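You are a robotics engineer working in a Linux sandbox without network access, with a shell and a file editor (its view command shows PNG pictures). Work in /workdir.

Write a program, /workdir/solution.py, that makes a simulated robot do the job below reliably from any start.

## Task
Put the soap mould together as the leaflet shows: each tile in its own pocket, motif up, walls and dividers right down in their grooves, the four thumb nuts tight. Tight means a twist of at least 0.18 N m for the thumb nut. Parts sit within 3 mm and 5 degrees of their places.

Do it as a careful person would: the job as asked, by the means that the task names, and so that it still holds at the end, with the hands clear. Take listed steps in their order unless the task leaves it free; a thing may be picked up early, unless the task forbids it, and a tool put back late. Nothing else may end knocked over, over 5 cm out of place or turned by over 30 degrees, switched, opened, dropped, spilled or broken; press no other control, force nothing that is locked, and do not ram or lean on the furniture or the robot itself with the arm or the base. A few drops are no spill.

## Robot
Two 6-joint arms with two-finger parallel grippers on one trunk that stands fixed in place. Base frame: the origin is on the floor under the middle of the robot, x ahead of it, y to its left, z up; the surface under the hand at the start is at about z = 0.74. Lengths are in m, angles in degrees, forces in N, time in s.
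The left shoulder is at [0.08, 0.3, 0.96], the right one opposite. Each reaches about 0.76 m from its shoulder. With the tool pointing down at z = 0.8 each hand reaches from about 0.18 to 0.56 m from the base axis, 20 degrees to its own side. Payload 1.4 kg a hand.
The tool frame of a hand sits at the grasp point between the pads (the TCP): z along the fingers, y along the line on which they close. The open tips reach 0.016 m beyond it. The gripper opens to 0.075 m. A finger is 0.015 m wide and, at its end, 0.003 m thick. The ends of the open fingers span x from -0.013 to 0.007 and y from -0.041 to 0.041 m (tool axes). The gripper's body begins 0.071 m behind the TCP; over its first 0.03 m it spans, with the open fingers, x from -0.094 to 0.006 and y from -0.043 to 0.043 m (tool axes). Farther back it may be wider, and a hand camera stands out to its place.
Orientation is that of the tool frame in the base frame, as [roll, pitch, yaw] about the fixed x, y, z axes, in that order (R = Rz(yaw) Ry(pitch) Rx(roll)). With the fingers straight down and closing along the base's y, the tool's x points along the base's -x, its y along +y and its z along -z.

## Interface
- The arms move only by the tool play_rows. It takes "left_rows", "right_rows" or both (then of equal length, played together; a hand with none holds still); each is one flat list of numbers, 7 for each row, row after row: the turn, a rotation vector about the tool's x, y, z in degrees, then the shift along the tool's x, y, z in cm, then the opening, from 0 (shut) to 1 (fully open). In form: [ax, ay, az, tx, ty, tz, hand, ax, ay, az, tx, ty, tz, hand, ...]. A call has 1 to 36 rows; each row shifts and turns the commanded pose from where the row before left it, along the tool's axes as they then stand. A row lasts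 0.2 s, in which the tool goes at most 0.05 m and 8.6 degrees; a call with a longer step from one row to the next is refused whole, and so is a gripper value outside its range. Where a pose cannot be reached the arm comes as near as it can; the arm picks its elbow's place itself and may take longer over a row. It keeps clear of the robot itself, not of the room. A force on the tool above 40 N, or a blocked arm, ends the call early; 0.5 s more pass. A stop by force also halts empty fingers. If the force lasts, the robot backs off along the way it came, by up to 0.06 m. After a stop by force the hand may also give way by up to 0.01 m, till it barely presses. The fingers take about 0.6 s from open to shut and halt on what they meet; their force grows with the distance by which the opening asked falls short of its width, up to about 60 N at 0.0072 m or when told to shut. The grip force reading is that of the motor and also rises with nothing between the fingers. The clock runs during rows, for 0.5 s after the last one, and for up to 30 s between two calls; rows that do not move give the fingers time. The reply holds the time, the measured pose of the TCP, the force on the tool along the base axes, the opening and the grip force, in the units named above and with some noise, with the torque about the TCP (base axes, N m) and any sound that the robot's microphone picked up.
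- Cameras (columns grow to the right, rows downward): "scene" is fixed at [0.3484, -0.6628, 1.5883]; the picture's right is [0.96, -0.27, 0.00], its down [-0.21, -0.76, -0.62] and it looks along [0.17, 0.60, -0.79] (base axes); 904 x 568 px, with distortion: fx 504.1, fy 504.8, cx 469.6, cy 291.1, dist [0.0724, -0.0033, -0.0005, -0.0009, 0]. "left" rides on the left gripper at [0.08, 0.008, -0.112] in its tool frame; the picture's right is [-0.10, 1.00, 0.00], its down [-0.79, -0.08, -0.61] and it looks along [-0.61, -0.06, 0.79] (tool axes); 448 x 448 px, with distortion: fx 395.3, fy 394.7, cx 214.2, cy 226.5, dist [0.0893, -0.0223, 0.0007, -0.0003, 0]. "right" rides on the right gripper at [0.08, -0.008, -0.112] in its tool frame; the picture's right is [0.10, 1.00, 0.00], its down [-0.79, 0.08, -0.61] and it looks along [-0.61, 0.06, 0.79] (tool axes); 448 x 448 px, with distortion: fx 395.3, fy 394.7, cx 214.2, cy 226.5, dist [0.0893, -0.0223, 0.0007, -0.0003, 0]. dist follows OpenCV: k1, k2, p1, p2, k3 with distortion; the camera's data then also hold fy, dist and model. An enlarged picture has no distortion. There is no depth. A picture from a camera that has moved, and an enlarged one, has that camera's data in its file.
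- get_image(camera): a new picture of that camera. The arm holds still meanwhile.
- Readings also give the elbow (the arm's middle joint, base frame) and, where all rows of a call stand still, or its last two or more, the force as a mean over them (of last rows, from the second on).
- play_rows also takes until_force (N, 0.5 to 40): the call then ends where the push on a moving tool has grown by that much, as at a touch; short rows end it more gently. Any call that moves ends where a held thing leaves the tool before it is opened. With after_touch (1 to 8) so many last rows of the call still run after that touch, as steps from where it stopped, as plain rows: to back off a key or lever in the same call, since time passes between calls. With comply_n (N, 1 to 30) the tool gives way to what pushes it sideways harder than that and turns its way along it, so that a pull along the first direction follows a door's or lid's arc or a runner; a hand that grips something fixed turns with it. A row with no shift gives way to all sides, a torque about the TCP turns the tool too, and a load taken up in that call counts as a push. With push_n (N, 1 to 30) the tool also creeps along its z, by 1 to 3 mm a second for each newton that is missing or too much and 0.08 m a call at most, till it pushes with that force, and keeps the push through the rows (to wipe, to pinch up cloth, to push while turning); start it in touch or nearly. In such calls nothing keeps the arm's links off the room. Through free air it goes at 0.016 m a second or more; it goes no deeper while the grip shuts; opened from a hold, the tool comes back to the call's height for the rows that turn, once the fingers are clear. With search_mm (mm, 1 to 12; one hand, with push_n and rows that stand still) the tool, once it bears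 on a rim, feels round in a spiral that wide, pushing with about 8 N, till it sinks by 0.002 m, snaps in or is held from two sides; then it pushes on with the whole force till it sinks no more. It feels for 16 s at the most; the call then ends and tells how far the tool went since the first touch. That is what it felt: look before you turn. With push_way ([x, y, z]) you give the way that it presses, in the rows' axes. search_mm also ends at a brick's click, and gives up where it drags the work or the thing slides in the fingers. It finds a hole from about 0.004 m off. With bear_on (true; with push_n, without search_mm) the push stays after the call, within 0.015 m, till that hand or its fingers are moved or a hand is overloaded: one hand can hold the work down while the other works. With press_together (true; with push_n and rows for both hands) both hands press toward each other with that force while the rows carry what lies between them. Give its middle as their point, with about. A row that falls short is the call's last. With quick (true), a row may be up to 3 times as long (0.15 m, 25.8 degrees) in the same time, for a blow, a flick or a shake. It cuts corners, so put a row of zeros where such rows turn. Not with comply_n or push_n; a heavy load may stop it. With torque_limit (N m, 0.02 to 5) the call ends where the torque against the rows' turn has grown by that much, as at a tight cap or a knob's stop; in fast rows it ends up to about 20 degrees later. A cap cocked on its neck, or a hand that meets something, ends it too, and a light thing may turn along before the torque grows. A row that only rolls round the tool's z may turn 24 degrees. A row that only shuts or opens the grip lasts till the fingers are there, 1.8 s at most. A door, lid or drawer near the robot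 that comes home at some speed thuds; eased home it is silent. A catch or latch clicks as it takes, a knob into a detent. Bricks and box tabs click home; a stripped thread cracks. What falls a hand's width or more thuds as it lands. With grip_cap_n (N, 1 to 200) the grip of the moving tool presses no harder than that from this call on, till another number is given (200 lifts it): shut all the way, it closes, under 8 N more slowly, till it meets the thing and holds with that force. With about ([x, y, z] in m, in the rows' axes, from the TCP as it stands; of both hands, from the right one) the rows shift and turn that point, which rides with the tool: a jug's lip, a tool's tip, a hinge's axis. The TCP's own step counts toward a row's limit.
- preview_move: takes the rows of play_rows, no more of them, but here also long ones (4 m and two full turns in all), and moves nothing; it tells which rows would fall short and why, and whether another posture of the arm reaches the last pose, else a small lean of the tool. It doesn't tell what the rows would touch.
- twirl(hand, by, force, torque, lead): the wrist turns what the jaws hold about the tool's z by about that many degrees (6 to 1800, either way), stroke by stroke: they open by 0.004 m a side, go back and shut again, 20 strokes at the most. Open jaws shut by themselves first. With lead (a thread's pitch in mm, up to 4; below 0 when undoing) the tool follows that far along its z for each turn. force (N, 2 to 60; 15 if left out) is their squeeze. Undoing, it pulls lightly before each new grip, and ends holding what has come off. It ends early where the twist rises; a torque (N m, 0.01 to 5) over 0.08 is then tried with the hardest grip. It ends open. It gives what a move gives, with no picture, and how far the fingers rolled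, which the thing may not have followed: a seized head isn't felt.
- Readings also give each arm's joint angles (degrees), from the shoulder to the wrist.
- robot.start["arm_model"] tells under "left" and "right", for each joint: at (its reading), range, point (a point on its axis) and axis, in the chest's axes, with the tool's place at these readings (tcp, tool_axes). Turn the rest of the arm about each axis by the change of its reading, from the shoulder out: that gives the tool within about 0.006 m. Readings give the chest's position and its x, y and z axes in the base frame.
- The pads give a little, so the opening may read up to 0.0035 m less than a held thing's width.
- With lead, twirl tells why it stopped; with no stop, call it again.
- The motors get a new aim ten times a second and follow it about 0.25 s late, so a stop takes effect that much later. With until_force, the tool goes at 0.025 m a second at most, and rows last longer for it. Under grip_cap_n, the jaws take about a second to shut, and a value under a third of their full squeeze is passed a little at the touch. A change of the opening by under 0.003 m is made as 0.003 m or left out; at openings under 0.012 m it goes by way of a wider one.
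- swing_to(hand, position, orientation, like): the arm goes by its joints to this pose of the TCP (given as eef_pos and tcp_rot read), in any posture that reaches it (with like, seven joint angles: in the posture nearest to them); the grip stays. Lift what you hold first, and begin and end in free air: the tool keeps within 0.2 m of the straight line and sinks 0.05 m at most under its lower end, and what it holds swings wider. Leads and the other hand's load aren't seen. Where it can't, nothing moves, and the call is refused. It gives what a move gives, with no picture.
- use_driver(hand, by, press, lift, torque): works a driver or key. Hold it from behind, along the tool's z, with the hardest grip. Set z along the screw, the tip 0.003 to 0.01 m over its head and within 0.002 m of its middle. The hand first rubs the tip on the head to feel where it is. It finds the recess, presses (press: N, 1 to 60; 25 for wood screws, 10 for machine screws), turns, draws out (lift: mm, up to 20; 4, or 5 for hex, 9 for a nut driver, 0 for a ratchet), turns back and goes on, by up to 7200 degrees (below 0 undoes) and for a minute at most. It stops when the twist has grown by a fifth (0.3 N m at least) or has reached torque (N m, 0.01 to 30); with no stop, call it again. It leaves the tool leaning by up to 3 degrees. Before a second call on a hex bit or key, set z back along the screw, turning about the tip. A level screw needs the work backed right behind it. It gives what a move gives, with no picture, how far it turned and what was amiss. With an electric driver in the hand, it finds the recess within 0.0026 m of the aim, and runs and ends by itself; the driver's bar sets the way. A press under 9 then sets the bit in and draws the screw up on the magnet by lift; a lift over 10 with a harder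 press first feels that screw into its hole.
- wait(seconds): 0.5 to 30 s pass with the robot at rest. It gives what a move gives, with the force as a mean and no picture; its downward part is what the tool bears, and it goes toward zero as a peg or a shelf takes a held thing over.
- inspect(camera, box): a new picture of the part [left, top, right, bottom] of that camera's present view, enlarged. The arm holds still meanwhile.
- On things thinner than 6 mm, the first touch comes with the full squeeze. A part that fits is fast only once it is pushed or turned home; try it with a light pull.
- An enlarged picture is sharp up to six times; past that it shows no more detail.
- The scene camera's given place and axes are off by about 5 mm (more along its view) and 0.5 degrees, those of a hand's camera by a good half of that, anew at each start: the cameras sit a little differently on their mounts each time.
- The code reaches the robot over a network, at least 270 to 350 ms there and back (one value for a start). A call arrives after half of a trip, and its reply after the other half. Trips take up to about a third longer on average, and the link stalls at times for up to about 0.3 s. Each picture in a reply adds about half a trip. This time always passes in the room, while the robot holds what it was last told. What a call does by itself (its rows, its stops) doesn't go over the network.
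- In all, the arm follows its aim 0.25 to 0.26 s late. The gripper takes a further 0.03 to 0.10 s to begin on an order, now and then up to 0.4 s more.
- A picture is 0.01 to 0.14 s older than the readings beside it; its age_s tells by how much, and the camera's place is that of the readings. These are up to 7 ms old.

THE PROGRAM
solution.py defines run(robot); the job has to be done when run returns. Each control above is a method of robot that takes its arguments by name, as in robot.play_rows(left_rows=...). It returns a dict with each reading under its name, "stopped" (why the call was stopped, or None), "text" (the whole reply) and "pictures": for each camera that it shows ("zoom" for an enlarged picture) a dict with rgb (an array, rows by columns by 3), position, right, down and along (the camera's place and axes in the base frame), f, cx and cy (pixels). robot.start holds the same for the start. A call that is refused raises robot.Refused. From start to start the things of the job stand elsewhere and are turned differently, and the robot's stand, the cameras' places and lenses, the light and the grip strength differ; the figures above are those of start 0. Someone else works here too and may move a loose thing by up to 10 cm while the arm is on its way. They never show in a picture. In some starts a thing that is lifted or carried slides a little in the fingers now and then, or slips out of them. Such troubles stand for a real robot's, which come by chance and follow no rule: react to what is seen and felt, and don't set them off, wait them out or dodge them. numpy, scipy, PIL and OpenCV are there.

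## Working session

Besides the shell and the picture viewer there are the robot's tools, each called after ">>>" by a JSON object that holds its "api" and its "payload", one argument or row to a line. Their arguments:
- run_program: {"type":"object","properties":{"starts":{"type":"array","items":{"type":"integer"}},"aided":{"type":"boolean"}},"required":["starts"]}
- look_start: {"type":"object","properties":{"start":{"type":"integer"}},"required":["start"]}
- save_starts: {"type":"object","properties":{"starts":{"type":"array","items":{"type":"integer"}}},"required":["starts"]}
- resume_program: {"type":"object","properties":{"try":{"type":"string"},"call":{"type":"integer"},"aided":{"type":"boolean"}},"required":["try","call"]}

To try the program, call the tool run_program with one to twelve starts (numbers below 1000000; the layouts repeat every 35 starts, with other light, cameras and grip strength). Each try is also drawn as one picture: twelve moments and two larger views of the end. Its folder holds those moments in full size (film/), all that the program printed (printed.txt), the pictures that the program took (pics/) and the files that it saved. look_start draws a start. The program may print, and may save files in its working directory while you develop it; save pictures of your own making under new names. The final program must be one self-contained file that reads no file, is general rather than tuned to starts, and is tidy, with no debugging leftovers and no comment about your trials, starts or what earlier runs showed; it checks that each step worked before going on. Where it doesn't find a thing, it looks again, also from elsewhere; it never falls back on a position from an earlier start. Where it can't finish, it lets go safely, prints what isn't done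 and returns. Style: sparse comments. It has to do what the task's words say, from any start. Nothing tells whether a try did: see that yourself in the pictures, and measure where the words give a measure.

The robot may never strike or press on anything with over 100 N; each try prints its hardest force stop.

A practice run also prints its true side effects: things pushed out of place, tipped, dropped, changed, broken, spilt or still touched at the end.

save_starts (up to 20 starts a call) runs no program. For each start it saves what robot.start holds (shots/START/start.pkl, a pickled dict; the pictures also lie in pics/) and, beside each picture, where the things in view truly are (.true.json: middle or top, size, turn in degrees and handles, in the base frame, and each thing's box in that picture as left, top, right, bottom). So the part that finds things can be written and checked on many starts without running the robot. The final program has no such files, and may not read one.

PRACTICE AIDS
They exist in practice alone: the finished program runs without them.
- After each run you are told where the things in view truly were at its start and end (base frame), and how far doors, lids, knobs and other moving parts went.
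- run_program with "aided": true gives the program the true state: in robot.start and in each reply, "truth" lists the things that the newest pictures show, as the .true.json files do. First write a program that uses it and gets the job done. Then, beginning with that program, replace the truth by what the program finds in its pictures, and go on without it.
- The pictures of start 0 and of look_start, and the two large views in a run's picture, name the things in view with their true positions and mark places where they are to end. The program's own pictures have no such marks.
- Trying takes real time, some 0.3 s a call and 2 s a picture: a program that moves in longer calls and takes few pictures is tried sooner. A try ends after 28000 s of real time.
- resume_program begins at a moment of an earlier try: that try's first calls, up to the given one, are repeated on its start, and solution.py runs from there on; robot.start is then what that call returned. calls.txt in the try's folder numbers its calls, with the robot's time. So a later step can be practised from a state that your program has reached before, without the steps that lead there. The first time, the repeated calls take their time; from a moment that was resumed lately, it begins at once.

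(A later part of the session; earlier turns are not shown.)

```bash
cd /workdir && cat src/40_plan.py
```

```text
# ---------------------------------------------------------------- planning

def grid(*ranges, step):
    axes = [np.linspace(a, b, int(np.ceil((b - a) / step)) + 1) for a, b in ranges]
    return np.array(list(itertools.product(*axes)))


def hull_points(box, step, margin):
    points = grid(*box, step=step)
    points = points[(abs(points[:, :, None] - np.array(box)) < 1e-9).any((1, 2))]
    return np.c_[points, np.full(len(points), margin)]


def gripper_points():
    """Points on a finger and on the rest of the hand, each with the room that it needs."""
    finger = []
    for z in np.r_[15.5:0:-3, -2:-61:-5.5] * MM:
        back, front, thick = (np.interp(-z, -FINGER[:, 0], FINGER[:, i]) for i in (1, 2, 3))
        room = np.interp(z, (-0.04, 0, 0.012), (0.003, 0.001, 0.0005))
        finger += [(x, y, z, room) for x, y in grid((back, front), (0, thick), step=0.0065) if y in (0, thick) or x in (back, front)]
    body = [hull_points([(-0.095, 0.006), (-0.048, 0.048), (-0.1, -0.06)], 0.014, 0.008),
            hull_points([(0.073, 0.097), (-0.02, 0.02), (-0.133, -0.109)], 0.013, 0.008),
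            [(x, 0, -0.132, 0.012) for x in (0.0, 0.02, 0.04, 0.06)],
            [(-0.044, 0, z, 0.045) for z in (-0.12, -0.15, -0.18, -0.21)]]
    return np.array(finger), np.vstack(body)


FINGER_POINTS, BODY_POINTS = gripper_points()
OUTER_POINTS = BODY_POINTS[(abs(BODY_POINTS[:, 1]) > 0.047) | (BODY_POINTS[:, 0] > 0.09) | (BODY_POINTS[:, 3] > 0.01)].astype(np.float32)
PART_POINTS = {kind: hull_points(s.hull[0], 0.007 if kind != 'base' else 0.02, 0) for kind, s in SHAPES.items() if s.size.any()}
LIMB_POINTS = {kind: np.vstack([hull_points(box, 0.035, 0)[:, :3] for box in SHAPES[kind].boxes])
               for kind in ('upper arm', 'forearm', 'wrist', 'hand', 'finger')}


def hand_points(opening, held=None):
    finger = FINGER_POINTS + (0, opening / 2, 0, 0)
    clouds = [finger, finger * (1, -1, 1, 1), BODY_POINTS]
    if held:
        clouds.append(np.c_[apply(held.T, PART_POINTS[held.kind][:, :3]), PART_POINTS[held.kind][:, 3]])
    return np.vstack(clouds)


def box_distance(points, boxes):
    d = np.maximum(boxes[:, :, 0] - points[:, None], points[:, None] - boxes[:, :, 1])
    return (np.linalg.norm(np.maximum(d, 0), axis=2) + np.minimum(d.max(2), 0)).min(1)


def clearance(T, cloud, things, enough=0.012, table=True):
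    """The least room to spare between the points of a cloud at this pose and the things, the deck or the table."""
    points, need = apply(T, cloud[:, :3]), cloud[:, 3]
    least = min(enough, (points[:, 2] - need).min() - TABLE) if table else enough
    low, high = (points - need[:, None]).min(0), (points + need[:, None]).max(0)
    for thing in [DECK, *things]:
        W, hull = thing.world, thing.shape.hull
        middle, half = apply(W, hull[0].mean(1)), abs(W[:3, :3]) @ np.ptp(hull[0], axis=1) / 2
        if np.maximum(low - middle - half, middle - half - high).max() < least:
            local = (points - W[:3, 3]) @ W[:3, :3]
            near = box_distance(local, hull) - need < least
            if near.any():
                least = min(least, (box_distance(local[near], thing.shape.boxes) - need[near]).min())
    return least


def apart(some, others):
    """The least room between the limbs of two arms."""
    return min(box_distance(apply(inverse(b.world) @ a.world, LIMB_POINTS[a.kind]), b.shape.boxes).min() for a in some for b in others)


def in_sight(eye, points, things):
    hidden = [blocked(apply(inverse(t.world), eye), apply(inverse(t.world), points), t.shape.boxes) for t in [DECK, *things]]
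    return ~np.any(hidden, 0)


def viewpoints(arm, target, distances, slopes=(25, 85), count=3000):
    """Postures from which the hand's camera sees the target over the fingers, with the directions that it looks in."""
    azimuth, slope, roll = RNG.uniform((-np.pi, slopes[0] * DEG, -np.pi), (np.pi, slopes[1] * DEG, np.pi), (count, 3)).T
    ways = np.c_[np.cos(azimuth) * np.cos(slope), np.sin(azimuth) * np.cos(slope), -np.sin(slope)]
    level = unit(np.cross(ways, UP))
    right = level * np.cos(roll)[:, None] + np.cross(ways, level) * np.sin(roll)[:, None]
    C = np.tile(np.eye(4), (count, 1, 1))
    C[:, :3] = np.stack([right, np.cross(ways, right), ways, target - ways * RNG.uniform(*distances, (count, 1))], -1)
    poses = C @ pose(turn((-0.2, 0, 0))) @ inverse(arm.camera.T)
    postures = arm.solve(poses)
    good = (arm.ease(postures) > 4 * DEG) & (poses[:, 0, 3] > 0.22) & (poses[:, 2, 2] < -0.3)
    return postures[good], ways[good]


def overlooks(arm, targets, distances):
    """Postures for looking at any of the targets from well above everything."""
    postures = viewpoints(arm, RNG.choice(targets, 12000), distances, (40, 88), 12000)[0]
    poses = arm.truly(postures)
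    extremes = poses @ np.array([(0, 0, 0.016, 1), (0.1, 0, -0.11, 1), (-0.096, 0, -0.047, 1), (-0.044, 0, -0.2, 1)]).T
    x, y, z = np.moveaxis(extremes[:, :3], 1, 0)
    return postures[(z.min(1) > TABLE + 0.135) & (x.max(1) < 0.64) & (abs(y * arm.side - 0.21).max(1) < 0.38) & (poses[:, 0, 3] > 0.24)]


CELLS = grid((0.2, 0.9), (-0.66, 0.66), (TABLE + 0.01,) * 2, step=0.03)
CELLS = CELLS[np.hypot(CELLS[:, 0] - 0.06, abs(CELLS[:, 1]) - 0.3) < 0.85]


def coverage(cameras):
    """How well each hand camera's pose sees each cell of the table."""
    rows = []
    for C in cameras:
        x, y, z = apply(inverse(C), CELLS).T
        inside = (abs(x) < 0.5 * z) & (y > -0.52 * z) & (y < z * np.where(abs(x) < 0.2 * z, 0.3, -0.12))
        sight = C[:3, 3] - CELLS
        rows.append(np.minimum(0.4 * sight[:, 2] / (sight ** 2).sum(1), 1) * inside * in_sight(C[:3, 3], CELLS, []))
    return np.array(rows).reshape(-1, len(CELLS))


def lifted(arm, q, height):
    """A posture with the tool that high over the same spot, leaning outwards as far as the reach asks for."""
    T = arm.truly(q)
    if T[2, 3] >= height:
        return q
    T[2, 3] = height
    across = np.cross(unit((T[:3, 3] - arm.foot) * (1, 1, 0)), UP)
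    leans = np.r_[0:60:3, -3:-30:-3] * DEG
    postures = arm.solve([about(T[:3, 3], across * lean) @ T for lean in leans])
    return postures[(np.minimum(arm.ease(postures), min(arm.ease(q), 3 * DEG)) - 0.02 * abs(leans)).argmax()]


def lookout(arm, T):
    """A pose near this one from which the robot's deck does not hide what is under the hand."""
    spot = np.r_[T[0, 3] - 0.03, T[1, 3], TABLE]
    poses = np.array([about(T[:3, 3], (0, lean * DEG, 0)) @ T for lean in range(0, 31, 5)])
    for pose_, ease in zip(poses, arm.ease(arm.solve(poses))):
        if ease > 0 and in_sight((pose_ @ arm.camera.T)[:3, 3], spot[None], [])[0]:
            return pose_
    return T


def route(arm, goal, things):
    """Postures that lead to the goal by the lowest way over everything."""
    cloud = hand_points(max(arm.asked, arm.opening), arm.held)
    ends = [clearance(arm.truly(q), cloud, things) for q in (arm.q, goal)]
    best = None
    for height in TABLE + np.array([0.05, 0.075, 0.1, 0.125, 0.15, 0.18, 0.21, 0.25]):
        way = [arm.q, lifted(arm, arm.q, height), lifted(arm, goal, height), goal]
        fine = np.vstack([np.linspace(a, b, int(abs(b - a) @ (0.5, 0.5, 0.4, 0.3, 0.3, 0.2) / 0.012) + 2)
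                          for a, b in zip(way, way[1:])])
        poses = arm.truly(fine)
        room = np.inf
        for T in RNG.permutation(poses):
            allowed = [end + 0.25 * gap(T, E)[0] - 0.002 for end, E in zip(ends, poses[[0, -1]])]
            room = min(room, clearance(T, cloud, things, 0.02) - min(0.015, *allowed))
            if best and room < best[0]:
                break
        if not best or room > best[0]:
            best = room, [q for q, last in zip(way[1:], way) if abs(q - last).max() > 1e-6]
        if room >= 0:
            break
    return best[1]


# ---------------------------------------------------------------- taking parts and giving them to their places

# For each kind: the fingertips' height over its underside, their places along it, and how far the tool may lean across it.
GRIPS = {'tile': (7, (0, 8, 16), 0), 'long wall': (29, (0, 14, 45, 60), 24), 'end wall': (31, (0, 15, 30), 20),
         'long divider': (33, (0, 14, 45), 4), 'cross divider': (33, (18, 32, 45), 4), 'bar': (2, (0, 15, 30, 50), 0),
         'nut': (3.2, (0,), 0)}
# How far a part travels straight down into its place.
ENTRY = {'tile': 0.0054, 'long wall': 0.071, 'end wall': 0.05, 'long divider': 0.05, 'cross divider': 0.05, 'bar': 0.021,
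         'nut': 0.0046}
HOVER = 0.03
TIPS = corners([(-0.005, 0.0065), (-0.0024, 0.0024), (0.0155, 0.0155)])


def tip_pose(yaw, tilt, point, depth=0.0):
    """The tool's pose with the fingers, that far up from their tips, over a point and their lowest corner at its height."""
    T = downward(yaw, tilt)
    T[:3, 3] = np.array(point) - np.r_[apply(T, TIPS.mean(0) - UP * depth)[:2], apply(T, TIPS)[:, 2].min()]
    return T


def stance(thing):
    """The frame under the middle of a thing as it lies, and its size in that frame."""
    W, size = thing.world, thing.shape.size
    up = 1 if abs(W[2, 1]) > abs(W[2, 2]) else 2
    z = W[:3, up] * np.sign(W[2, up])
    return pose(np.c_[W[:3, 0], np.cross(z, W[:3, 0]), z], apply(W, UP * size[2] / 2) - z * size[up] / 2), size[[0, 3 - up, up]]


def upright(thing):
    return thing.world[2, 2] > 0.71


@functools.lru_cache(maxsize=None)
def grasps_of(kind, height):
    """Poses of the tool in the frame under a part, and how bad each is."""
    places = sorted({side * place for place in GRIPS[kind][1] for side in (1, -1)})
    yaws, tilts = (range(0, 360, 20), range(-15, 36, 10)) if kind == 'nut' else ((0, 180), range(-25, 46, 5))
    options = list(itertools.product(yaws, tilts, places))
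    depth, scale = 0.006 * (kind == 'nut'), 12 if kind == 'tile' else 25
    poses = [tip_pose(yaw * DEG, tilt * DEG, (place * MM, 0, height * MM), depth) for yaw, tilt, place in options]
    return np.array(poses), np.array([((tilt - 5) / 20) ** 2 + (place / scale) ** 2 for _, tilt, place in options])


def off_deck(poses, margin):
    """Whether the hand stays that far from the front of the robot's deck at these poses."""
    front, top = apply(DECK.world, DECK.shape.boxes[0, :, 1])[::2]
    good = np.ones(poses.shape[:-2], bool)
    near = poses[..., 0, 3] < front + 0.24
    x, z = np.moveaxis(poses[near][:, ::2, :3].astype(np.float32) @ OUTER_POINTS[:, :3].T + poses[near][:, ::2, 3:], 1, 0)
    good[near] = (np.maximum(x - front, z - top) - OUTER_POINTS[:, 3]).min(1, initial=1) > margin
    return good


def strain(arm, poses, rise, slack=0.0):
    """How awkward it is for the arm to be at these poses and that much above them."""
    q = arm.solve(np.array([poses, raised(poses, rise)]))
    ease = arm.ease(q).min(0)
    good = (ease > -slack) & off_deck(poses, -0.1 * slack) & off_deck(arm.forward(q[0]), -0.004 - 0.1 * slack)
    return np.where(good, (np.maximum(20 * DEG - ease, 0) / (10 * DEG)) ** 2 + ((q[0, ..., 4] - np.pi / 2) / 0.9) ** 2, np.inf)


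def leaning(W, grasps, lean):
    return W @ about(UP * 0.04, (lean, 0, 0)) @ grasps


class Plan:
    def __init__(self, arm, part, grasp, lean, width, opening, goal, least, cost):
        self.arm, self.part, self.grasp, self.lean, self.width, self.opening = arm, part, grasp, lean, width, opening
        self.goal, self.least, self.cost = goal, least, cost

    def pick(self):
        return leaning(self.part.world, self.grasp, self.lean)


def plans(arm, part, things, goals=None, entry=0.0, at=None, offered=False):
    """Ways to take a part, where it lies or as it is offered upright, and to put it at one of the goals; the likeliest first."""
    lying = Thing(part.kind, np.eye(4) if offered else part.world if at is None else at)
    F, (_, width, height) = stance(lying)
    tips, _, most = GRIPS[part.kind] if upright(lying) else (np.interp(height / MM, (5, 18, 50), (1, 6, 33)), 0, 0)
    grasps, cost = grasps_of(part.kind, tips)
    grasps = inverse(lying.world) @ F @ grasps
    others = [t for t in things if t is not part]
    leans = np.arange(-most, most + 1, 4) * DEG if not offered else np.zeros(1)
    poses = np.array([leaning(lying.world, grasps, lean) for lean in leans])
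    total = (cost + (leans[:, None] / (7 * DEG)) ** 2 + (0 if offered else strain(arm, poses, HOVER)))[None]
    if goals is not None and total.min() < np.inf:
        total = total + strain(arm, np.array(goals)[:, None] @ grasps, entry + 0.008)[:, None]

    @functools.lru_cache(maxsize=None)
    def take(l, g):
        options = []
        for spare in np.array([0.018, 0.011, 0.006]) if not offered else ():
            opening = min(width + spare + 0.02 * abs(leans[l]), WIDEST)
            cloud = hand_points(opening)
            if clearance(poses[l, g], hand_points(opening + 0.02), [lying], table=False) < 0.001 or clearance(poses[l, g], cloud, []) < 0:
                break
            options.append((min(clearance(poses[l, g], cloud, others, table=False), spare / 2 - 0.0005), opening))
            if options[-1][0] > 0.005:
                break
        return (1, min(width + 0.022, WIDEST)) if offered else max(options, default=(-1, 0))

    @functools.lru_cache(maxsize=None)
    def give(k, g):
        return 1 if goals is None else clearance(goals[k] @ grasps[g], hand_points(width + 0.003), others, table=False)

    for k, l, g in zip(*np.unravel_index(np.argsort(total, None)[:np.isfinite(total).sum()], total.shape)):
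        room, opening = take(l, g)
        if room > 0.0003 and give(k, g) > 0:
            crowding = (max(0.005 - room, 0) / 0.002) ** 2 + (max(0.003 - give(k, g), 0) / 0.0015) ** 2
            yield Plan(arm, part, grasps[g], leans[l], width, opening, goals and goals[k], total[k, l, g], total[k, l, g] + crowding)
        if take.cache_info().misses + give.cache_info().misses > 1200:
            return


def plan(*arguments, **options):
    """The best of those ways, or None."""
    best = None
    for way in plans(*arguments, **options):
        if best and way.least > best.cost - 0.3:
            break
        best = way if not best or way.cost < best.cost else best
    return best


def handover(giver, taker, part, things, goals, entry):
    """A way for one hand to take a part as it lies, one for the other hand to take it over, and the part's pose meanwhile."""
    gives = list(itertools.islice(plans(giver, part, things), 40))
    takes = list(itertools.islice(plans(taker, part, things, goals, entry, offered=True), 60)) if gives else []
    meetings = np.array([pose(turn(unit(RNG.normal(size=3)) * np.pi * RNG.random() ** 0.4), p) @ shift(z=-part.shape.size[2] / 2)
                         for p in RNG.uniform((0.32, -0.12, TABLE + 0.17), (0.52, 0.12, TABLE + 0.3), (2500, 3))])

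    @functools.lru_cache(maxsize=None)
    def ease(way):
        return way.arm.ease(way.arm.solve([meetings @ way.grasp, meetings @ way.grasp @ shift(z=-0.05)])).min(0)

    tried = 0
    for give, take in sorted(itertools.product(gives, takes), key=lambda pair: pair[0].cost + pair[1].cost):
        hand = hand_things(give.grasp, give.width) + hand_things(give.grasp, give.opening)
        if min(clearance(shift(z=9) @ take.grasp, hand_points(w), [Thing(t.kind, shift(z=9) @ t.T) for t in hand])
               for w in (take.width, take.opening)) < 0.003:
            continue
        both = np.minimum(ease(give), ease(take))
        for i in np.argsort(-both)[:20]:
            if both[i] > 8 * DEG and all(
                    clearance(meetings[i] @ a.grasp, hand_points(a.opening), things + b.arm.limbs(b.arm.solve(meetings[i] @ b.grasp))) > 0.01
                    for a, b in ((give, take), (take, give))):
                return give, take, meetings[i]
        tried += 1
        if tried == 15:
            break
    return None


class Slot:
    """A place in the base's frame: what goes there, and the poses that it may have."""

    def __init__(self, name, x, y, z, *yaws):
        self.name, self.kind = name, 'tile' if name in POCKETS else name
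        self.poses = [flat(x * MM, y * MM, z * MM, yaw * DEG) for yaw in yaws]
        self.part, self.tight = None, False

    @property
    def done(self):
        return self.part is not None and (self.tight or self.kind != 'nut')


NUT_SEAT = (PLATE + 60) * MM


def leaflet():
    return [
        [Slot(colour, x, y, PLATE - POCKET_DEPTH, 90, -90) for colour, (x, y) in sorted(POCKETS.items(), key=lambda p: abs(p[1][0]))],
        [Slot('long wall', 0, y, PLATE, 180 * (y > 0)) for y in (83.5, -83.5)],
        [Slot('end wall', x, 0, PLATE, np.sign(x) * 90) for x in (89, -89)],
        [Slot('long divider', 0, 0, PLATE, 0, 180)],
        [Slot('cross divider', x, 0, PLATE, 90, -90) for x in (28.5, -28.5)],
        [Slot('bar', x, 0, PLATE + 50, 90, -90) for x in (104, -104)],
        [Slot('nut', x, y, STUD_TOP - ENTRY['nut'] / MM, *range(0, 360, 20)) for x, y in STUDS],
    ]


def nut_pose(nut, yaw, tilt):
    return tip_pose(yaw, tilt, nut.world[:3, 3] + UP * GRIPS['nut'][0] * MM, 0.006)


def strokes(arms, nut):
    """The arm and the tilt that turn a nut farthest in one stroke, and the headings at which a stroke begins and ends."""
    options = []
    for arm, tilt in itertools.product(arms, np.array([0, 8, 15, 22, 30, 36]) * DEG):
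        yaws = np.angle(planar(nut.world)[0] - complex(*arm.foot[:2])) + np.arange(150, -150, -3) * DEG
        good = arm.ease(arm.solve([nut_pose(nut, yaw, tilt) for yaw in yaws])) > 4 * DEG
        for fine, run in itertools.groupby(zip(good, yaws), lambda pair: pair[0]):
            run = [yaw for _, yaw in run]
            options += [(run[0] - run[-1] - 1.5 * tilt, arm, tilt, run[0], run[-1])] * int(fine and len(run) > 10)
    if not options:
        raise Trouble('no hand can turn a nut there')
    return max(options, key=lambda option: option[0])[1:]


# ---------------------------------------------------------------- moving things about on the table (places are complex numbers)

def planar(T):
    return complex(T[0, 3], T[1, 3]), yaw_of(T)


def footprint(thing):
    F, size = stance(thing)
    return apply(F, grid((-size[0] / 2, size[0] / 2), (-size[1] / 2, size[1] / 2), (0, 0), step=0.012))[:, :2] @ (1, 1j)


def gaps(size, spots, yaws, things):
    """The gaps between each thing and a rectangle at each of these places."""
    rows = np.zeros((len(things), len(spots)))
    for row, thing in zip(rows, things):
        local = (footprint(thing) - spots[:, None]) * np.exp(-1j * (yaws + 0 * spots.real))[:, None]
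        row[:] = np.hypot(np.maximum(abs(local.real) - size[0] / 2, 0), np.maximum(abs(local.imag) - size[1] / 2, 0)).min(1)
    return rows


def border(things):
    """The outline, anticlockwise, of the part of the table that is known to be there because things lie on it."""
    points = np.concatenate([footprint(t) for t in things])
    return cv2.convexHull(np.c_[points.real, points.imag].astype(np.float32))[:, 0] @ (1, 1j)


def overhang(outline, size, spots, yaws):
    ends = spots[:, None] + np.exp(1j * (yaws + 0 * spots.real))[:, None] * (np.array(rectangle(*size[:2])) @ (1, 1j))
    sides = np.roll(outline, -1) - outline
    return -((ends[..., None] - outline) * np.conj(sides) / abs(sides)).imag.min((1, 2))


def awkwardness(arms, kind, spots, yaws, limit=0.48):
    """How hard it is to reach a part at these places: the tool can lean out along the part, but not across it."""
    out = np.array([spots - complex(*arm.foot[:2]) for arm in arms])
    gain = 0.035 if kind == 'nut' else 0.14 * abs(np.cos(np.angle(out) - yaws)) ** 1.3
    return (np.maximum((abs(out) - gain).min(0) - limit, 0) / 0.012) ** 2


def trouble_of_moving(things):
    return np.array([1e4 if t.parent else {'nut': 2, 'tile': 3, 'bar': 8, 'end wall': 15, 'long wall': 15}.get(t.kind, 1e4) for t in things])


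def base_target(base, needs, things, outline):
    """A place for the base at which the arms reach all the open slots, and the things that are in the way there."""
    here, yaw = planar(base.world)
    spots = np.r_[here, RNG.uniform((0.38, -0.09), (0.56, 0.09), (2500, 2)) @ (1, 1j)]
    yaws = yaw + np.r_[0, RNG.uniform(-1, 1, 2500)]
    cost = 4 * (spots != here) + abs(spots - here) / 0.1 + abs(yaws - yaw) / 0.5
    cost += (np.maximum(overhang(outline, base.shape.size, spots, yaws) - 0.012, 0) / 0.003) ** 2
    cost += (np.maximum(0.42 - spots.real, 0) / 0.015) ** 2
    for slot, detours in needs:
        offset, angle = planar(slot.poses[0])
        hard = {arm: awkwardness([arm], slot.kind, spots + offset * np.exp(1j * yaws), yaws + angle) for arm in detours}
        cost += np.min([hard[arm] + 5 * np.maximum(hard[arm] - 7, 0) + detours[arm] for arm in detours], 0)
    best = np.r_[0, np.argsort(cost)[:1000]]
    spots, yaws, cost = spots[best], yaws[best], cost[best]
    room = np.array([gaps(base.shape.size, here + s * (spots - here), yaw + s * (yaws - yaw), things) for s in np.linspace(0, 1, 9)])
    blocking = (room.min(0) < np.minimum(0.01, room[0] - 0.003)) | (room[-1] < np.minimum(0.014, room[0] - 0.003))
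    i = (cost + trouble_of_moving(things) @ blocking).argmin()
    return flat(spots[i].real, spots[i].imag, TABLE, yaws[i]), [t for t, b in zip(things, blocking[:, i]) if b]


def base_drag(arms, base, target, studs, things):
    """For each hand a stud to pinch and the tool's pose there, such that together they can take the base to the target."""
    path = np.array([between(base.world, target, s) for s in np.linspace(0, 1, 5)])
    attitudes = list(itertools.product(np.arange(-60, 61, 15) * DEG, np.arange(0, 46, 7.5) * DEG))
    options = {arm: [] for arm in arms}
    for arm, stud in itertools.product(arms, studs):
        poses = np.array([[tip_pose(yaw, tilt, apply(B, stud), 0.007) for yaw, tilt in attitudes] for B in path])
        cost = strain(arm, poses, HOVER).max(0) + [(tilt / 0.4) ** 2 + (yaw + 0.15 * arm.side) ** 2 for yaw, tilt in attitudes]
        for i in np.argsort(cost)[:12]:
            if cost[i] < np.inf and all(clearance(T, hand_points(0.026), things + [Thing('base', B)]) > 0.002 for T, B in zip(poses[:, i], path)):
                options[arm].append((cost[i], stud, poses[:, i]))
    for pair in sorted(itertools.product(*options.values()), key=lambda pair: pair[0][0] + pair[1][0]):
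        (_, one, left), (_, other, right) = pair
        if one is not other and all(clearance(A, hand_points(0.026), hand_things(B, 0.026), 0.03) > 0.025 for A, B in zip(left, right)):
            return {arm: (stud, poses[0]) for arm, (_, stud, poses) in zip(arms, pair)}
    return None


def free_places(part, things, outline, cost_of):
    """Poses on the table for a part as it lies, with room round them; the cheapest first."""
    F, size = stance(part)
    spots, yaws = RNG.uniform((0.25, -0.58), (0.58, 0.58), (3000, 2)) @ (1, 1j), RNG.uniform(-np.pi, np.pi, 3000)
    cost = cost_of(spots, yaws) + abs(spots - planar(F)[0]) / 0.15 + (np.maximum(0.34 - spots.real, 0) / 0.03) ** 2
    cost += (np.maximum(overhang(outline, size, spots, yaws) - 0.005, 0) / 0.004) ** 2
    others = [t for t in things if t is not part]
    wanted = np.array([0.06 if t.kind == 'base' else 0.04 if stance(t)[1][2] > 0.03 else 0.025 for t in others])[:, None]
    room = gaps(size, spots, yaws, others)
    cost += np.where(room.min(0) > 0.012, ((np.maximum(1 - room / wanted, 0) / 0.2) ** 2).max(0), np.inf)
    return [flat(spots[i].real, spots[i].imag, TABLE, yaws[i]) @ inverse(F) @ part.world for i in np.argsort(cost)[:40] if cost[i] < 50]


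def touching(arm, points, count=5000):
    """Poses in which the shut fingertips' lowest corner is at one of the points."""
    spots = RNG.choice(points, count)
    azimuth, tilt, roll = RNG.uniform((-0.7, 0, -2), (0.7, 0.95, 2), (count, 3)).T
    azimuth += np.arctan2(*(spots - arm.foot).T[1::-1])
    poses = np.array([downward(a, t) @ flat(0, 0, 0, r) for a, t, r in zip(azimuth, tilt, roll)])
    tips = poses[:, :3, :3] @ TIPS.T
    poses[:, :3, 3] = spots - tips[np.arange(count), :, tips[:, 2].argmin(1)]
    return poses, tilt


def slide_plan(arm, thing, riders, things, outline, cost_of):
    """A touch with shut fingers, a straight move that lowers the cost, and what is in its way. A rack is pulled by a divider."""
    F, size = stance(thing)
    here, yaw = planar(F)
    others = [t for t in things if t is not thing and t not in riders]
    moves = RNG.uniform(0.02, 0.24, 1500) * np.exp(2j * np.pi * RNG.random(1500))
    if riders:
        back = F[:3, 1] * np.sign(F[:3, 1] @ (F[:3, 3] - arm.foot))
        first = min(riders, key=lambda t: t.world[:3, 3] @ back)
        points = [F[:3, 3] + back * ((first.world[:3, 3] - F[:3, 3]) @ back + d) + UP * 0.041 + F[:3, 0] * 0.01 * s
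                  for d in (0.016, 0.02, 0.024) for s in (-1, 0, 1)]
        moves = abs(moves) * complex(*-back[:2]) * np.exp(0.1j * np.angle(moves))
        size = SHAPES['long divider'].size[0], size[1]
    else:
        a, b = size[:2] / 2 - np.minimum(size[:2] / 2, (0.022, 0.01))
        points = apply(F, grid((-a, a), (-b, b), (size[2],) * 2, step=0.007))
    moves = np.r_[0, moves]
    room = np.array([gaps(size, here + s * moves, yaw, others) for s in np.linspace(0, 1, 9)])
    blocking = room.min(0) < np.minimum(0.012, room[0] - 0.002)
    crowding = np.where(blocking, 0, np.maximum(0.03 - room[-1], 0) / 0.01).max(0) ** 2
    cost = cost_of(moves) + abs(moves) / 0.15 + crowding + trouble_of_moving(others) @ blocking
    beyond = overhang(outline, size, here + moves, yaw)
    cost[beyond > max(beyond[0], 0) + 0.02] = np.inf
    poses, tilt = touching(arm, points)
    start = strain(arm, poses, 0.02)
    effort = (tilt / 0.35) ** 2 + (abs(poses[:, :2, 3] @ (1, 1j) - here) / 0.06) ** 2
    good = np.argsort(start + effort)[:min(np.isfinite(start).sum(), 900)]
    poses, start, effort, cloud = poses[good], start[good], effort[good], hand_points(0)
    free = functools.lru_cache(None)(lambda i: clearance(raised(poses[i], 0.003), cloud, things) > (0.003 if riders else 0.001))
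    better = [k for k in np.argsort(cost) if cost[k] < 0.8 * cost[0] - 0.5]
    for k in [better[int(rank) - 1] for rank in np.unique(np.geomspace(1, len(better), 30).round())] if better and len(good) else ():
        ways = np.array([shift(s * moves[k].real, s * moves[k].imag) @ poses for s in (0.25, 0.5, 0.75, 1)])
        total = np.maximum(strain(arm, ways[1::2], 0.02).max(0), start) + effort
        staying = [t for t, b in zip(others, blocking[:, k]) if not b]
        for i in itertools.islice(filter(free, np.argsort(total)[:np.isfinite(total).sum()]), 12):
            if all(clearance(T, cloud, staying, table=False) > 0.004 for T in ways[:, i]):
                return inverse(thing.world) @ poses[i], shift(moves[k].real, moves[k].imag), [t for t in others if t not in staying]
    return None
```

```bash
cd /workdir && cat src/20_vision.py; cat dev/debug.py dev/main.py dev/o.py
```

```text
# ---------------------------------------------------------------- fitting shapes to pictures

# Sections of a finger: height, back and front along the tool's x, and thickness, in mm.
FINGER = np.array([(15.5, -5, 6.5, 2.4), (8, -12, 6.5, 3.8), (0, -20, 6.5, 5.3), (-13, -33, 6.5, 8), (-22, -44, 6.5, 12),
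                   (-37, -66, 6.5, 19), (-47, -96, 6.5, 26), (-60, -96, 6.5, 28)]) * MM
DIRECTIONS = 12


def corners(box):
    return np.array(list(itertools.product(*box)))


class View:
    """A picture, the frame of the camera that took it, and what hides the scene in it."""

    def __init__(self, picture, camera, screens=(), doubt=spread(1.3, 0.22)):
        self.rgb, self.camera, self.screens = picture['rgb'], camera, [DECK, *screens]
        self.f = np.array([picture['f'], picture.get('fy', picture['f'])])
        self.centre = np.array([picture['cx'], picture['cy']])
        self.dist = picture.get('dist')
        self.size = np.array(self.rgb.shape[1::-1])
        self.free = np.ones(self.rgb.shape[:2], np.uint8)
        tone = cv2.GaussianBlur(100 * np.log(self.rgb + np.float32(60)), (0, 0), 0.8)
        self.slopes = [cv2.Sobel(tone, cv2.CV_32F, *d, scale=16).astype(np.int16) for d in ((1, 0), (0, 1))]
        self.lines, self.doubt = None, doubt

    def frozen(self):
        self.camera = Node(self.camera.world)
        return self

    def pixels(self, X):
        x = X[..., :2] / np.maximum(X[..., 2:], 1e-3)
        if self.dist is not None:
            k1, k2, p1, p2 = self.dist[:4]
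            r = np.minimum((x * x).sum(-1, keepdims=True), 2.0)
            x = x * (1 + k1 * r + k2 * r * r + 2 * x @ np.array([[p2], [p1]])) + r * (p2, p1)
        return x * self.f + self.centre

    def project(self, points):
        return self.pixels(apply(inverse(self.camera.world), points))

    def on_plane(self, uv, height):
        x = (uv - self.centre) / self.f
        for _ in range(4):
            x = x + (uv - self.pixels(np.c_[x, np.ones(len(x))])) / self.f
        C = self.camera.world
        rays = np.c_[x, np.ones(len(x))] @ C[:3, :3].T
        return C[:2, 3] + rays[:, :2] * (height - C[2, 3]) / np.minimum(rays[:, 2:], -1e-3)

    def inside(self, uv, border=3):
        within = ((uv > border) & (uv < self.size - 1 - border)).all(-1)
        i = np.clip(np.round(uv), 0, self.size - 1).astype(int)
        return within & (self.free[i[..., 1], i[..., 0]] > 0)

    def mask_gripper(self, opening, margin=1.2 * MM):
        hulls = [corners([(-0.096, -0.001), (-0.06, 0.06), (-0.085, -0.059)])]
        for side in (1, -1):
            rings = [[(x, side * (opening / 2 + y), z) for x in (back, front) for y in (0, thick)]
                     for z, back, front, thick in FINGER]
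            hulls += [np.array(a + b) for a, b in zip(rings, rings[1:])]
        for hull in hulls:
            uv = self.pixels(apply(inverse(self.camera.T), hull))
            cv2.fillConvexPoly(self.free, cv2.convexHull(np.clip(uv, -9999, 9999).astype(np.int32)), 0)
        size = 2 * int(margin / 0.14 * self.f[0]) + 3
        self.free = cv2.erode(self.free, np.ones((size, size), np.uint8))
        return self

    @functools.lru_cache(maxsize=14)
    def edge_maps(self, blur):
        """How much of an edge there is near each pixel (in hundredths), for each direction, less the local average."""
        gx, gy = (g / np.float32(128) for g in self.slopes)
        xx, yy, xy = (np.einsum('ijk,ijk->ij', a, b) for a, b in ((gx, gx), (gy, gy), (gx, gy)))
        strength = np.sqrt(xx + yy)
        bins = (np.arctan2(2 * xy, xx - yy) * (DIRECTIONS / 2 / np.pi)) % DIRECTIONS
        ridge = np.maximum(strength - cv2.blur(strength, (7, 7)), 0)
        ridge *= self.free / (ridge + 1.5) * (100 * math.hypot(blur, 0.8))
        maps = np.zeros((DIRECTIONS, *(self.size[::-1] + 2)), np.int16)
        for k in range(DIRECTIONS):
            layer = ridge * np.clip(abs(abs(bins - k) - DIRECTIONS / 2) - (DIRECTIONS / 2 - 1.4), 0, 1)
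            maps[k, 1:-1, 1:-1] = cv2.GaussianBlur(layer, (0, 0), blur) - cv2.blur(layer, (25, 25))
        return np.clip(maps, -127, 127).astype(np.int8)


class Edges:
    """The points on some things' edges that a view should show."""

    def __init__(self, view, things, others, spacing):
        self.view = view
        eye, to_camera = view.camera.world[:3, 3], inverse(view.camera.world)
        solids = [(inverse(t.world), t.shape) for t in {*things, *others, *view.screens}]
        rows, owner = [np.zeros((0, 7))], []
        for k, thing in enumerate(things):
            W = thing.world
            local_eye = apply(inverse(W), eye)
            S = thing.shape.samples(local_eye)
            X = apply(to_camera @ W, S[:, :3])
            sight = unit(local_eye - S[:, :3])
            scale = view.f[0] / np.maximum(X[:, 2], 1e-3)
            across = np.cross(S[:, 3:6], sight)
            along = np.linalg.norm(across, axis=1) * scale
            facing = np.c_[(S[:, 6:9] * sight).sum(1), (S[:, 9:12] * sight).sum(1)]
            keep = (X[:, 2] > 0.03) & (S[:, 16] < S[:, 17] * along / spacing) & (S[:, 15] * along > 1.2)
            keep &= (facing.max(1) > -0.1) & view.inside(view.pixels(X))
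            S, facing, scale = S[keep], facing[keep], scale[keep]
            narrow = ((facing > 0) & (facing * S[:, 12:14] * scale[:, None] < 3) & (S[:, 12:14] < 0.09)).any(1)
            probe = apply(W, S[:, :3] + 0.25 * MM * (S[:, 6:9] + S[:, 9:12]))
            seen = probe[:, 2] > TABLE - 0.02
            for to_local, solid in solids:
                local, origin = apply(to_local, probe), apply(to_local, eye)
                near = np.flatnonzero(seen & blocked(origin, local, solid.hull))
                seen[near[blocked(origin, local[near], solid.boxes)]] = False
            weight = S[:, 14] * np.where(narrow, 0.25, 1)
            rows.append(np.c_[S[:, :6], weight][seen])
            owner += [k] * int(seen.sum())
        rows = np.vstack(rows)
        self.things, self.owner = things, np.array(owner, int)
        self.local, self.tangent, self.weight = rows[:, :3], rows[:, 3:6], rows[:, 6]

    def locate(self, priors):
        """Their pixels, their normals in the picture, and how the pixels move with the free frames."""
        view, C = self.view, self.view.camera.world
        W = np.array([t.world for t in self.things])[self.owner]
        X = np.einsum('nij,nj->ni', W[:, :3, :3], self.local) + W[:, :3, 3]
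        Xc = apply(inverse(C), X)
        self.uv = view.pixels(Xc)
        lens = np.zeros((len(X), 2, 3))
        lens[:, 0, 0] = lens[:, 1, 1] = 1
        lens[:, :, 2] = -Xc[:, :2] / Xc[:, 2:]
        lens = (lens * (view.f[0] / Xc[:, 2, None, None])) @ C[:3, :3].T
        t = unit(np.einsum('nij,njk,nk->ni', lens, W[:, :3, :3], self.tangent))
        self.normal = np.c_[-t[:, 1], t[:, 0]]
        blocks = []
        for node, root in priors.items():
            sign = np.array([node in t.chain() for t in self.things])[self.owner] - 1.0 * (node in view.camera.chain())
            N = node.world
            motion = np.concatenate([lens, np.cross((X - N[:3, 3])[:, None], lens)], 2)
            blocks.append(sign[:, None, None] * (motion @ (np.kron(np.eye(2), N[:3, :3]) @ root)))
        self.jacobian = np.concatenate(blocks, 2) if blocks else np.zeros((len(X), 2, 0))
        return self

    def score(self, steps, blur):
        maps = self.view.edge_maps(blur)
        pick = slice(None, None, 1 + len(self.uv) * len(steps) // 1000000)
        layer = np.round(np.arctan2(self.normal[pick, 1], self.normal[pick, 0]) / np.pi * DIRECTIONS).astype(int)
        J, steps = self.jacobian[pick].astype(np.float32), steps.astype(np.float32)
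        u, v = (np.clip(self.uv[pick, i, None].astype(np.float32) + 1.5 + J[:, i] @ steps.T, 0, self.view.size[i] + 1)
                .astype(np.int32) for i in (0, 1))
        return (self.weight[pick] * pick.step / 100).astype(np.float32) @ maps[layer[:, None] % DIRECTIONS, v, u]

    def measure(self, reach):
        """The offset of the picture's edge from each point along its normal, and how clear that edge is."""
        s = np.arange(-reach - 1, reach + 1.1, 0.5)
        grid = (self.uv[:, None] + self.normal[:, None] * s[:, None]).astype(np.float32)
        gx, gy = (cv2.remap(g, grid[..., 0], grid[..., 1], cv2.INTER_CUBIC) / 128 for g in self.view.slopes)
        nx, ny = self.normal.T[:, :, None, None]
        across, along = (np.linalg.norm(g, axis=2) for g in (gx * nx + gy * ny, gy * nx - gx * ny))
        a, b, c = across[:, :-2], across[:, 1:-1], across[:, 2:]
        clear = np.clip(b - 1.5 * along[:, 1:-1] - 0.5 * across.min(1, keepdims=True), 0, None)
        clear = clear / (clear + 2.5) * ((b >= a) & (b > c))
        i = np.arange(len(b)), (clear * np.exp(-0.5 * (s[1:-1] / reach) ** 2 * 2)).argmax(1)
        self.offset = s[1:-1][i[1]] + 0.25 * np.clip((a[i] - c[i]) / np.minimum(a[i] - 2 * b[i] + c[i], -1e-6), -2, 2)
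        self.clear = clear[i] * self.view.inside(self.uv + self.normal * self.offset[:, None], 2)
        return self


class Fit:
    """Moves the frames in priors (frame: spread, or a root of its covariance) so that the things match the views."""

    def __init__(self, views, things, priors, others=(), spacing=5.0):
        self.views, self.things, self.others, self.spacing = views, list(things), list(others), spacing
        self.priors = {n: np.diag(p)[:, p > 0] if p.ndim == 1 else p for n, p in priors.items()}
        ends = np.cumsum([0] + [p.shape[1] for p in self.priors.values()])
        self.slices = {n: slice(a, b) for n, a, b in zip(self.priors, ends, ends[1:])}
        self.start = {n: n.T.copy() for n in self.priors}
        self.x = np.zeros(ends[-1])
        self.covariance = np.eye(len(self.x))
        self.edges = []

    def put(self, x):
        self.x = x
        for node, root in self.priors.items():
            node.T = self.start[node] @ from_twist(root @ x[self.slices[node]])

    def undo(self):
        self.put(0 * self.x)

    def collect(self, things=None, views=None):
        edges = [Edges(view, things or self.things, self.things + self.others, self.spacing) for view in views or self.views]
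        self.edges = [e for e in edges if len(e.owner)]

    def search(self, nodes=None, things=None, count=4000):
        """Tries poses from all over the prior, and closes in on the best of them."""
        nodes = nodes or list(self.priors)
        self.collect(things, [view for view in self.views if {*nodes} & {*view.camera.chain()}] if len(nodes) == 1 else None)
        if not self.edges:
            return self
        free = np.zeros(len(self.x), bool)
        for node in nodes:
            free[self.slices[node]] = True
        J = np.vstack([e.locate(self.priors).jacobian.reshape(-1, len(free)) for e in self.edges])[:, free]
        power, axes = np.linalg.eigh(2 * J.T @ J / len(J))
        reach = np.sqrt(np.maximum(power, 1e-9))
        tries = RNG.normal(size=(count, free.sum())) * 1.2 @ axes.T - self.x[free]
        tries[0] = 0
        for blur, keep in ((4.0, 60), (4.0, 40), (2.0, 25), (2.0, 15), (1.0, 8), (1.0, 1))[2 * (reach.max() < 5):]:
            steps = np.zeros((len(tries), len(free)))
            steps[:, free] = tries
            value = sum(e.score(steps, blur) for e in self.edges) - 0.5 * ((self.x + steps) ** 2).sum(1)
            best, open_ = [], np.ones(len(tries), bool)
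            while open_.any() and len(best) < keep:
                best.append(tries[np.where(open_, value, -np.inf).argmax()])
                open_ &= np.linalg.norm((tries - best[-1]) @ axes * reach, axis=1) > 0.5 * blur
            jitter = RNG.normal(size=(len(best), 1500 // len(best), free.sum())) * np.minimum(0.45 * blur / reach, 0.6)
            jitter[:, 0] = 0
            tries = (np.array(best)[:, None] + jitter @ axes.T).reshape(-1, free.sum())
        x = self.x.copy()
        x[free] += best[0]
        self.put(x)
        return self

    def refine(self, reaches=(3.0, 2.0, 1.5)):
        self.collect()
        for reach in reaches if self.edges else ():
            J = np.vstack([np.einsum('ni,nik->nk', e.locate(self.priors).normal, e.jacobian) for e in self.edges])
            offset = np.concatenate([e.measure(reach).offset for e in self.edges])
            trust = np.concatenate([e.weight * e.clear for e in self.edges]) / 0.6 ** 2
            step = np.zeros(len(self.x))
            for _ in range(4):
                w = trust / (1 + ((offset - J @ step) / (0.35 * reach)) ** 2) ** 2
                H = J.T @ (J * w[:, None]) + np.eye(len(step))
                step = np.linalg.solve(H, J.T @ (w * offset) - self.x)
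            self.covariance = np.linalg.inv(H)
            self.put(self.x + step)
        for e in self.edges:
            e.locate({}).measure(1.5)
        return self

    def support(self, *things):
        """The share of the expected edge points (of these things) that the pictures bear out, and their number."""
        found = total = 0.0
        for e in self.edges:
            w = e.weight * np.array([not things or t in things for t in e.things])[e.owner]
            found += w @ (np.minimum(e.clear / 0.4, 1) * np.exp(-0.5 * (e.offset / 0.8) ** 2))
            total += w.sum()
        return found / max(total, 1e-9), total

    def error(self, node):
        root, s = self.priors[node], self.slices[node]
        return root @ self.covariance[s, s] @ root.T


# ======== development only
import pickle, time, os, traceback
np.set_printoptions(precision=2, suppress=True, linewidth=170)
DBG = dict(calls=0, fits=0, t0=time.time())
def say(*a): print(f"[{DBG['calls']} {time.time()-DBG['t0']:.0f}s]", *a, flush=True)
def tw(T): return to_twist(T)*[1e3,1e3,1e3,57.3,57.3,57.3]
class Tap:
    def __init__(s, robot): s._r=robot; s.start=robot.start; s.Refused=robot.Refused; s.truth={}
    def __getattr__(s, name):
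        def call(**k):
            r=getattr(s._r,name)(**k); DBG['calls']+=1
            if r.get('stopped'): say('STOPPED',name,r['stopped'])
            if name=='play_rows':
                L=[l for l in r['text'].split('\n') if l.strip() and not l.startswith(('left_','right_','chest','truth','t:'))]
                key=''.join(c for c in ' '.join(L) if not c.isdigit() and c not in '.-')
                DBG.setdefault('texts',{}); DBG['texts'][key]=DBG['texts'].get(key,0)+1
                if DBG['texts'][key]<=2 or any(w in key for w in('short','sound','thud','clear')): say('TEXT',L)
            if 'truth' in r: DBG['truth']=r['truth']
            return r
        return call
def overlay(view,edges):
    im=view.rgb[...,::-1].copy()
    for e in edges:
        if e.view is not view: continue
        for u,c,o in zip(e.uv,e.clear,e.offset):
            x,y=np.round(u).astype(int)
            if x>=0 and y>=0: im[y:y+2,x:x+2]=(255,0,255) if c>.2 and abs(o)<1 else (255,255,0)
    return im
_refine=Fit.refine
def refine(self,*a,**k):
    _refine(self,*a,**k)
    import sys
    who=sys._getframe(1).f_code.co_name
    if who in DBG.get('quiet',()): return self
    DBG['fits']+=1; os.makedirs('fits',exist_ok=True)
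    cv2.imwrite(f"fits/{DBG['calls']:04d}_{who}.jpg",np.hstack([cv2.resize(overlay(v,self.edges),None,fx=448/v.rgb.shape[0],fy=448/v.rgb.shape[0]) for v in self.views]))
    moved={n:tw(inverse(self.start[n])@n.T) for n in self.priors}
    main=[t for t in self.things if t in self.priors and (t.parent is None or not isinstance(t.parent,Thing))][:3]
    say(' fit',who,'%.2f/%d'%self.support(),'|'.join(f"{t.name} %.2f/%d {moved[t].round(1)}"%self.support(t) for t in main),*[moved[n].round(1) for n in moved if not isinstance(n,Thing)])
    return self
Fit.refine=refine
_play=Rig.play
def play(self,paths,**o):
    r=_play(self,paths,**o)
    if 'push_n' in o or DBG.get('verbose'):
        for arm,p in paths.items(): say('  play',arm.name,len(p),'pos',arm.tool.T[:3,3]*1e3,'off',(arm.read[:3,3]-p[-1][:3,3])*1e3,(rotvec(arm.read[:3,:3]@p[-1][:3,:3].T)/DEG).round(1),'F',self.reply[arm.name+'_ft_force'],'w %.1f'%(arm.opening*1e3))
    return r
Rig.play=play
def truth_things(truth):
    out=[]
    for t in truth:
        n=t['name']; kind={'mould base':'base','clamp bar':'bar','thumb nut':'nut'}.get(n,'tile' if 'tile' in n else n)
        out.append(Thing(kind,flat(*t['centre'][:2],t['foot_top_z'][0],(t['yaw']+90*(kind=='tile'))*DEG),n.split()[0] if kind=='tile' else kind))
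    return out
def checkpoint(job):
    r=job.rig.robot; job.rig.robot=None; rep=job.rig.reply; job.rig.reply=None
    os.makedirs('ck',exist_ok=True); open(f"ck/{DBG['calls']}.pkl",'wb').write(dumps(job)); job.rig.robot=r; job.rig.reply=rep
import io
class _P(pickle.Pickler):
    def persistent_id(s,o):
        if isinstance(o,type) and o.__name__ in globals() and globals()[o.__name__] is o: return ('c',o.__name__)
        if isinstance(o,Shape): return ('s',[k for k,v in SHAPES.items() if v is o][0])
    def reducer_override(s,o):
        if not isinstance(o,type) and type(o).__name__ in globals() and globals()[type(o).__name__] is type(o) and hasattr(o,'__dict__'):
            import copyreg; return copyreg._reconstructor,(type(o),object,None),o.__dict__
        return NotImplemented
class _U(pickle.Unpickler):
    def persistent_load(s,p): return globals()[p[1]] if p[0]=='c' else SHAPES[p[1]]
def dumps(o): b=io.BytesIO(); _P(b).dump(o); return b.getvalue()
def restore(path,robot):
    job=_U(open(path,'rb')).load(); job.rig.robot=robot; DBG['calls']=int(os.path.basename(path)[:-4])
    if robot is not None and 'left_eef_pos' in robot.start: job.rig.update(robot.start)
    return job

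def resume(robot):
    import glob
    t=robot.start['t'] if 't' in robot.start else float(robot.start['text'].split('t: ')[1].split()[0])
    if t==0: return None
    best=[]
    for f in glob.glob('/workdir/runs/*/ck/*.pkl'):
        n=int(os.path.basename(f)[:-4]); c=os.path.dirname(f)+'/../calls.txt'
        if not os.path.exists(c): continue
        for l in open(c):
            w=l.split()
            if w and w[0]==str(n) and abs(float(w[1])-t)<0.06: best.append(f)
    f=sorted(best)[-1]; job=restore(f,robot); say('resumed',f); return job
# ======== dev main
import resource, sys, builtins
DBG['quiet']=('examine','find_mount')
def xy(T): return '(%.3f,%.3f,%.3f,%.0f)'%(T[0,3],T[1,3],T[2,3],yaw_of(T)/DEG)
def show(a):
    if isinstance(a,Arm): return a.name
    if isinstance(a,Thing): return a.name+xy(a.world)
    if isinstance(a,Slot): return 'slot '+a.name
    if isinstance(a,Plan): return f'{a.arm.name} {show(a.part)} cost {a.cost:.1f} lean {a.lean/DEG:.0f} tilt {np.arccos(-a.grasp[2,2])/DEG:.0f} at {a.grasp[0,3]*1e3:.0f} open {a.opening*1e3:.0f}'
    if isinstance(a,np.ndarray) and a.shape==(4,4): return xy(a)
    return ''
def logged(name):
    f=getattr(Job,name)
    def g(self,*a,**k):
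        say('>',name,*map(show,a))
        try: return f(self,*a,**k)
        except Trouble as e:
            if not hasattr(e,'told'): e.told=1; say('!! in',name,e)
            raise
    setattr(Job,name,g)
for _n in 'spot_base calibrate search pick put_down hand_over place tighten slide drag_base arrange recover lose return_rack bring'.split(): logged(_n)
_misfit=Job.misfit
def misfit(self,part,where):
    m=_misfit(self,part,where); s='misfit %s'%tw(inverse(self.base.world@where)@part.world).round(1)
    if s!=DBG.get('last'): say('  ',s,'xy %.1f z %.1f..%.1f'%(abs(m[:,:2]).max()*1e3,m[:,2].min()*1e3,m[:,2].max()*1e3))
    DBG['last']=s; return m
Job.misfit=misfit
_search=Job.search
def search(self,*a,**k):
    before=set(self.things); _search(self,*a,**k); say('  found',*[show(t) for t in self.things if t not in before],'LOST',[t.name for t in self.lost()])
Job.search=search
_advance=Job.advance
class Stop(BaseException): pass
def advance(self):
    checkpoint(self)
    if DBG.get('until') and DBG['until'](self) or time.time()-DBG['t0']>DBG.get('limit',1e9): raise Stop
    return _advance(self)
Job.advance=advance
def run(robot):
    robot=Tap(robot); job=resume(robot) or Job(robot)
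    try: job.work()
    except Stop: say('stop')
    except Exception: traceback.print_exc(file=sys.stdout)
    say('END',sum(s.done for s in job.slots),'done; MB',resource.getrusage(0).ru_maxrss//1024,'cpu %.0f'%time.process_time())
    print(' '*2100+'.')
DBG['quiet']=('watch',)
def place(self,arm,slot,where):
    rig, part, entry = self.rig, arm.held, ENTRY[slot.kind]
    for t in self.parts: t.tint=0
    tool_at = lambda height: raised(self.base.world @ where @ inverse(part.T), height)
    self.use(arm); self.swing(arm, tool_at(entry + 0.012)); arms=[arm]
    if self.observe(rig.other(arm), self.base.world @ where, part): arms.append(rig.other(arm))
    self.watch(arms,part,1)
    def tell(s):
        m=_misfit(self,part,where); say(s,tw(inverse(self.base.world@where)@part.world).round(1),'z %.1f..%.1f'%(m[:,2].min()*1e3,m[:,2].max()*1e3),'F',rig.reply[arm.name+'_ft_force'],xy(self.base.world)); return m[:,2].max()<0.0025
    for trial in range(24):
        self.rise(arm,0.015); self.watch(arms,part,0.6); a=trial//3*2.4
        off=shift(*0.002*np.array([np.cos(a),np.sin(a)]))
        rig.play({arm: rig.way_in(arm,off@tool_at(entry+0.003))+rig.reachable(arm,line(off@tool_at(entry+0.003),off@tool_at(entry-0.003),0.003))})
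        self.watch(arms,part,0.6)
        if tell(f'{trial} peck'): continue
        here=arm.tool.T; v=trial%3
        m=_misfit(self,part,where).mean(0); fixm=shift(*-((self.base.world@where)[:3,:3]@m)[:2])
        way=arm.read[:3,:3].T@-UP
        if v==0:
            r=rig.play({arm:[arm.read]*2},push_n=8,push_way=way.tolist(),search_mm=5); say([l for l in rig.reply['text'].split('\n') if not l.startswith(('left_','right_','chest'))])
        else:
            k=np.arange(32); c=fixm@arm.read; th=np.arctan2(fixm[1,3],fixm[0,3])+k*np.pi/4; r=0.005*(1-k/34)
            path=[shift(x,y,-0.003*(v==1))@c for x,y in zip(r*np.cos(th),r*np.sin(th))]+[raised(c,-0.003*(v==1))]
            rig.play({arm:path},**(dict(push_n=6,push_way=way.tolist()) if v==2 else {}))
        self.watch(arms,part,0.6); say('RESULT',v,tell('   after'))
    raise Stop
Job.place=place
```

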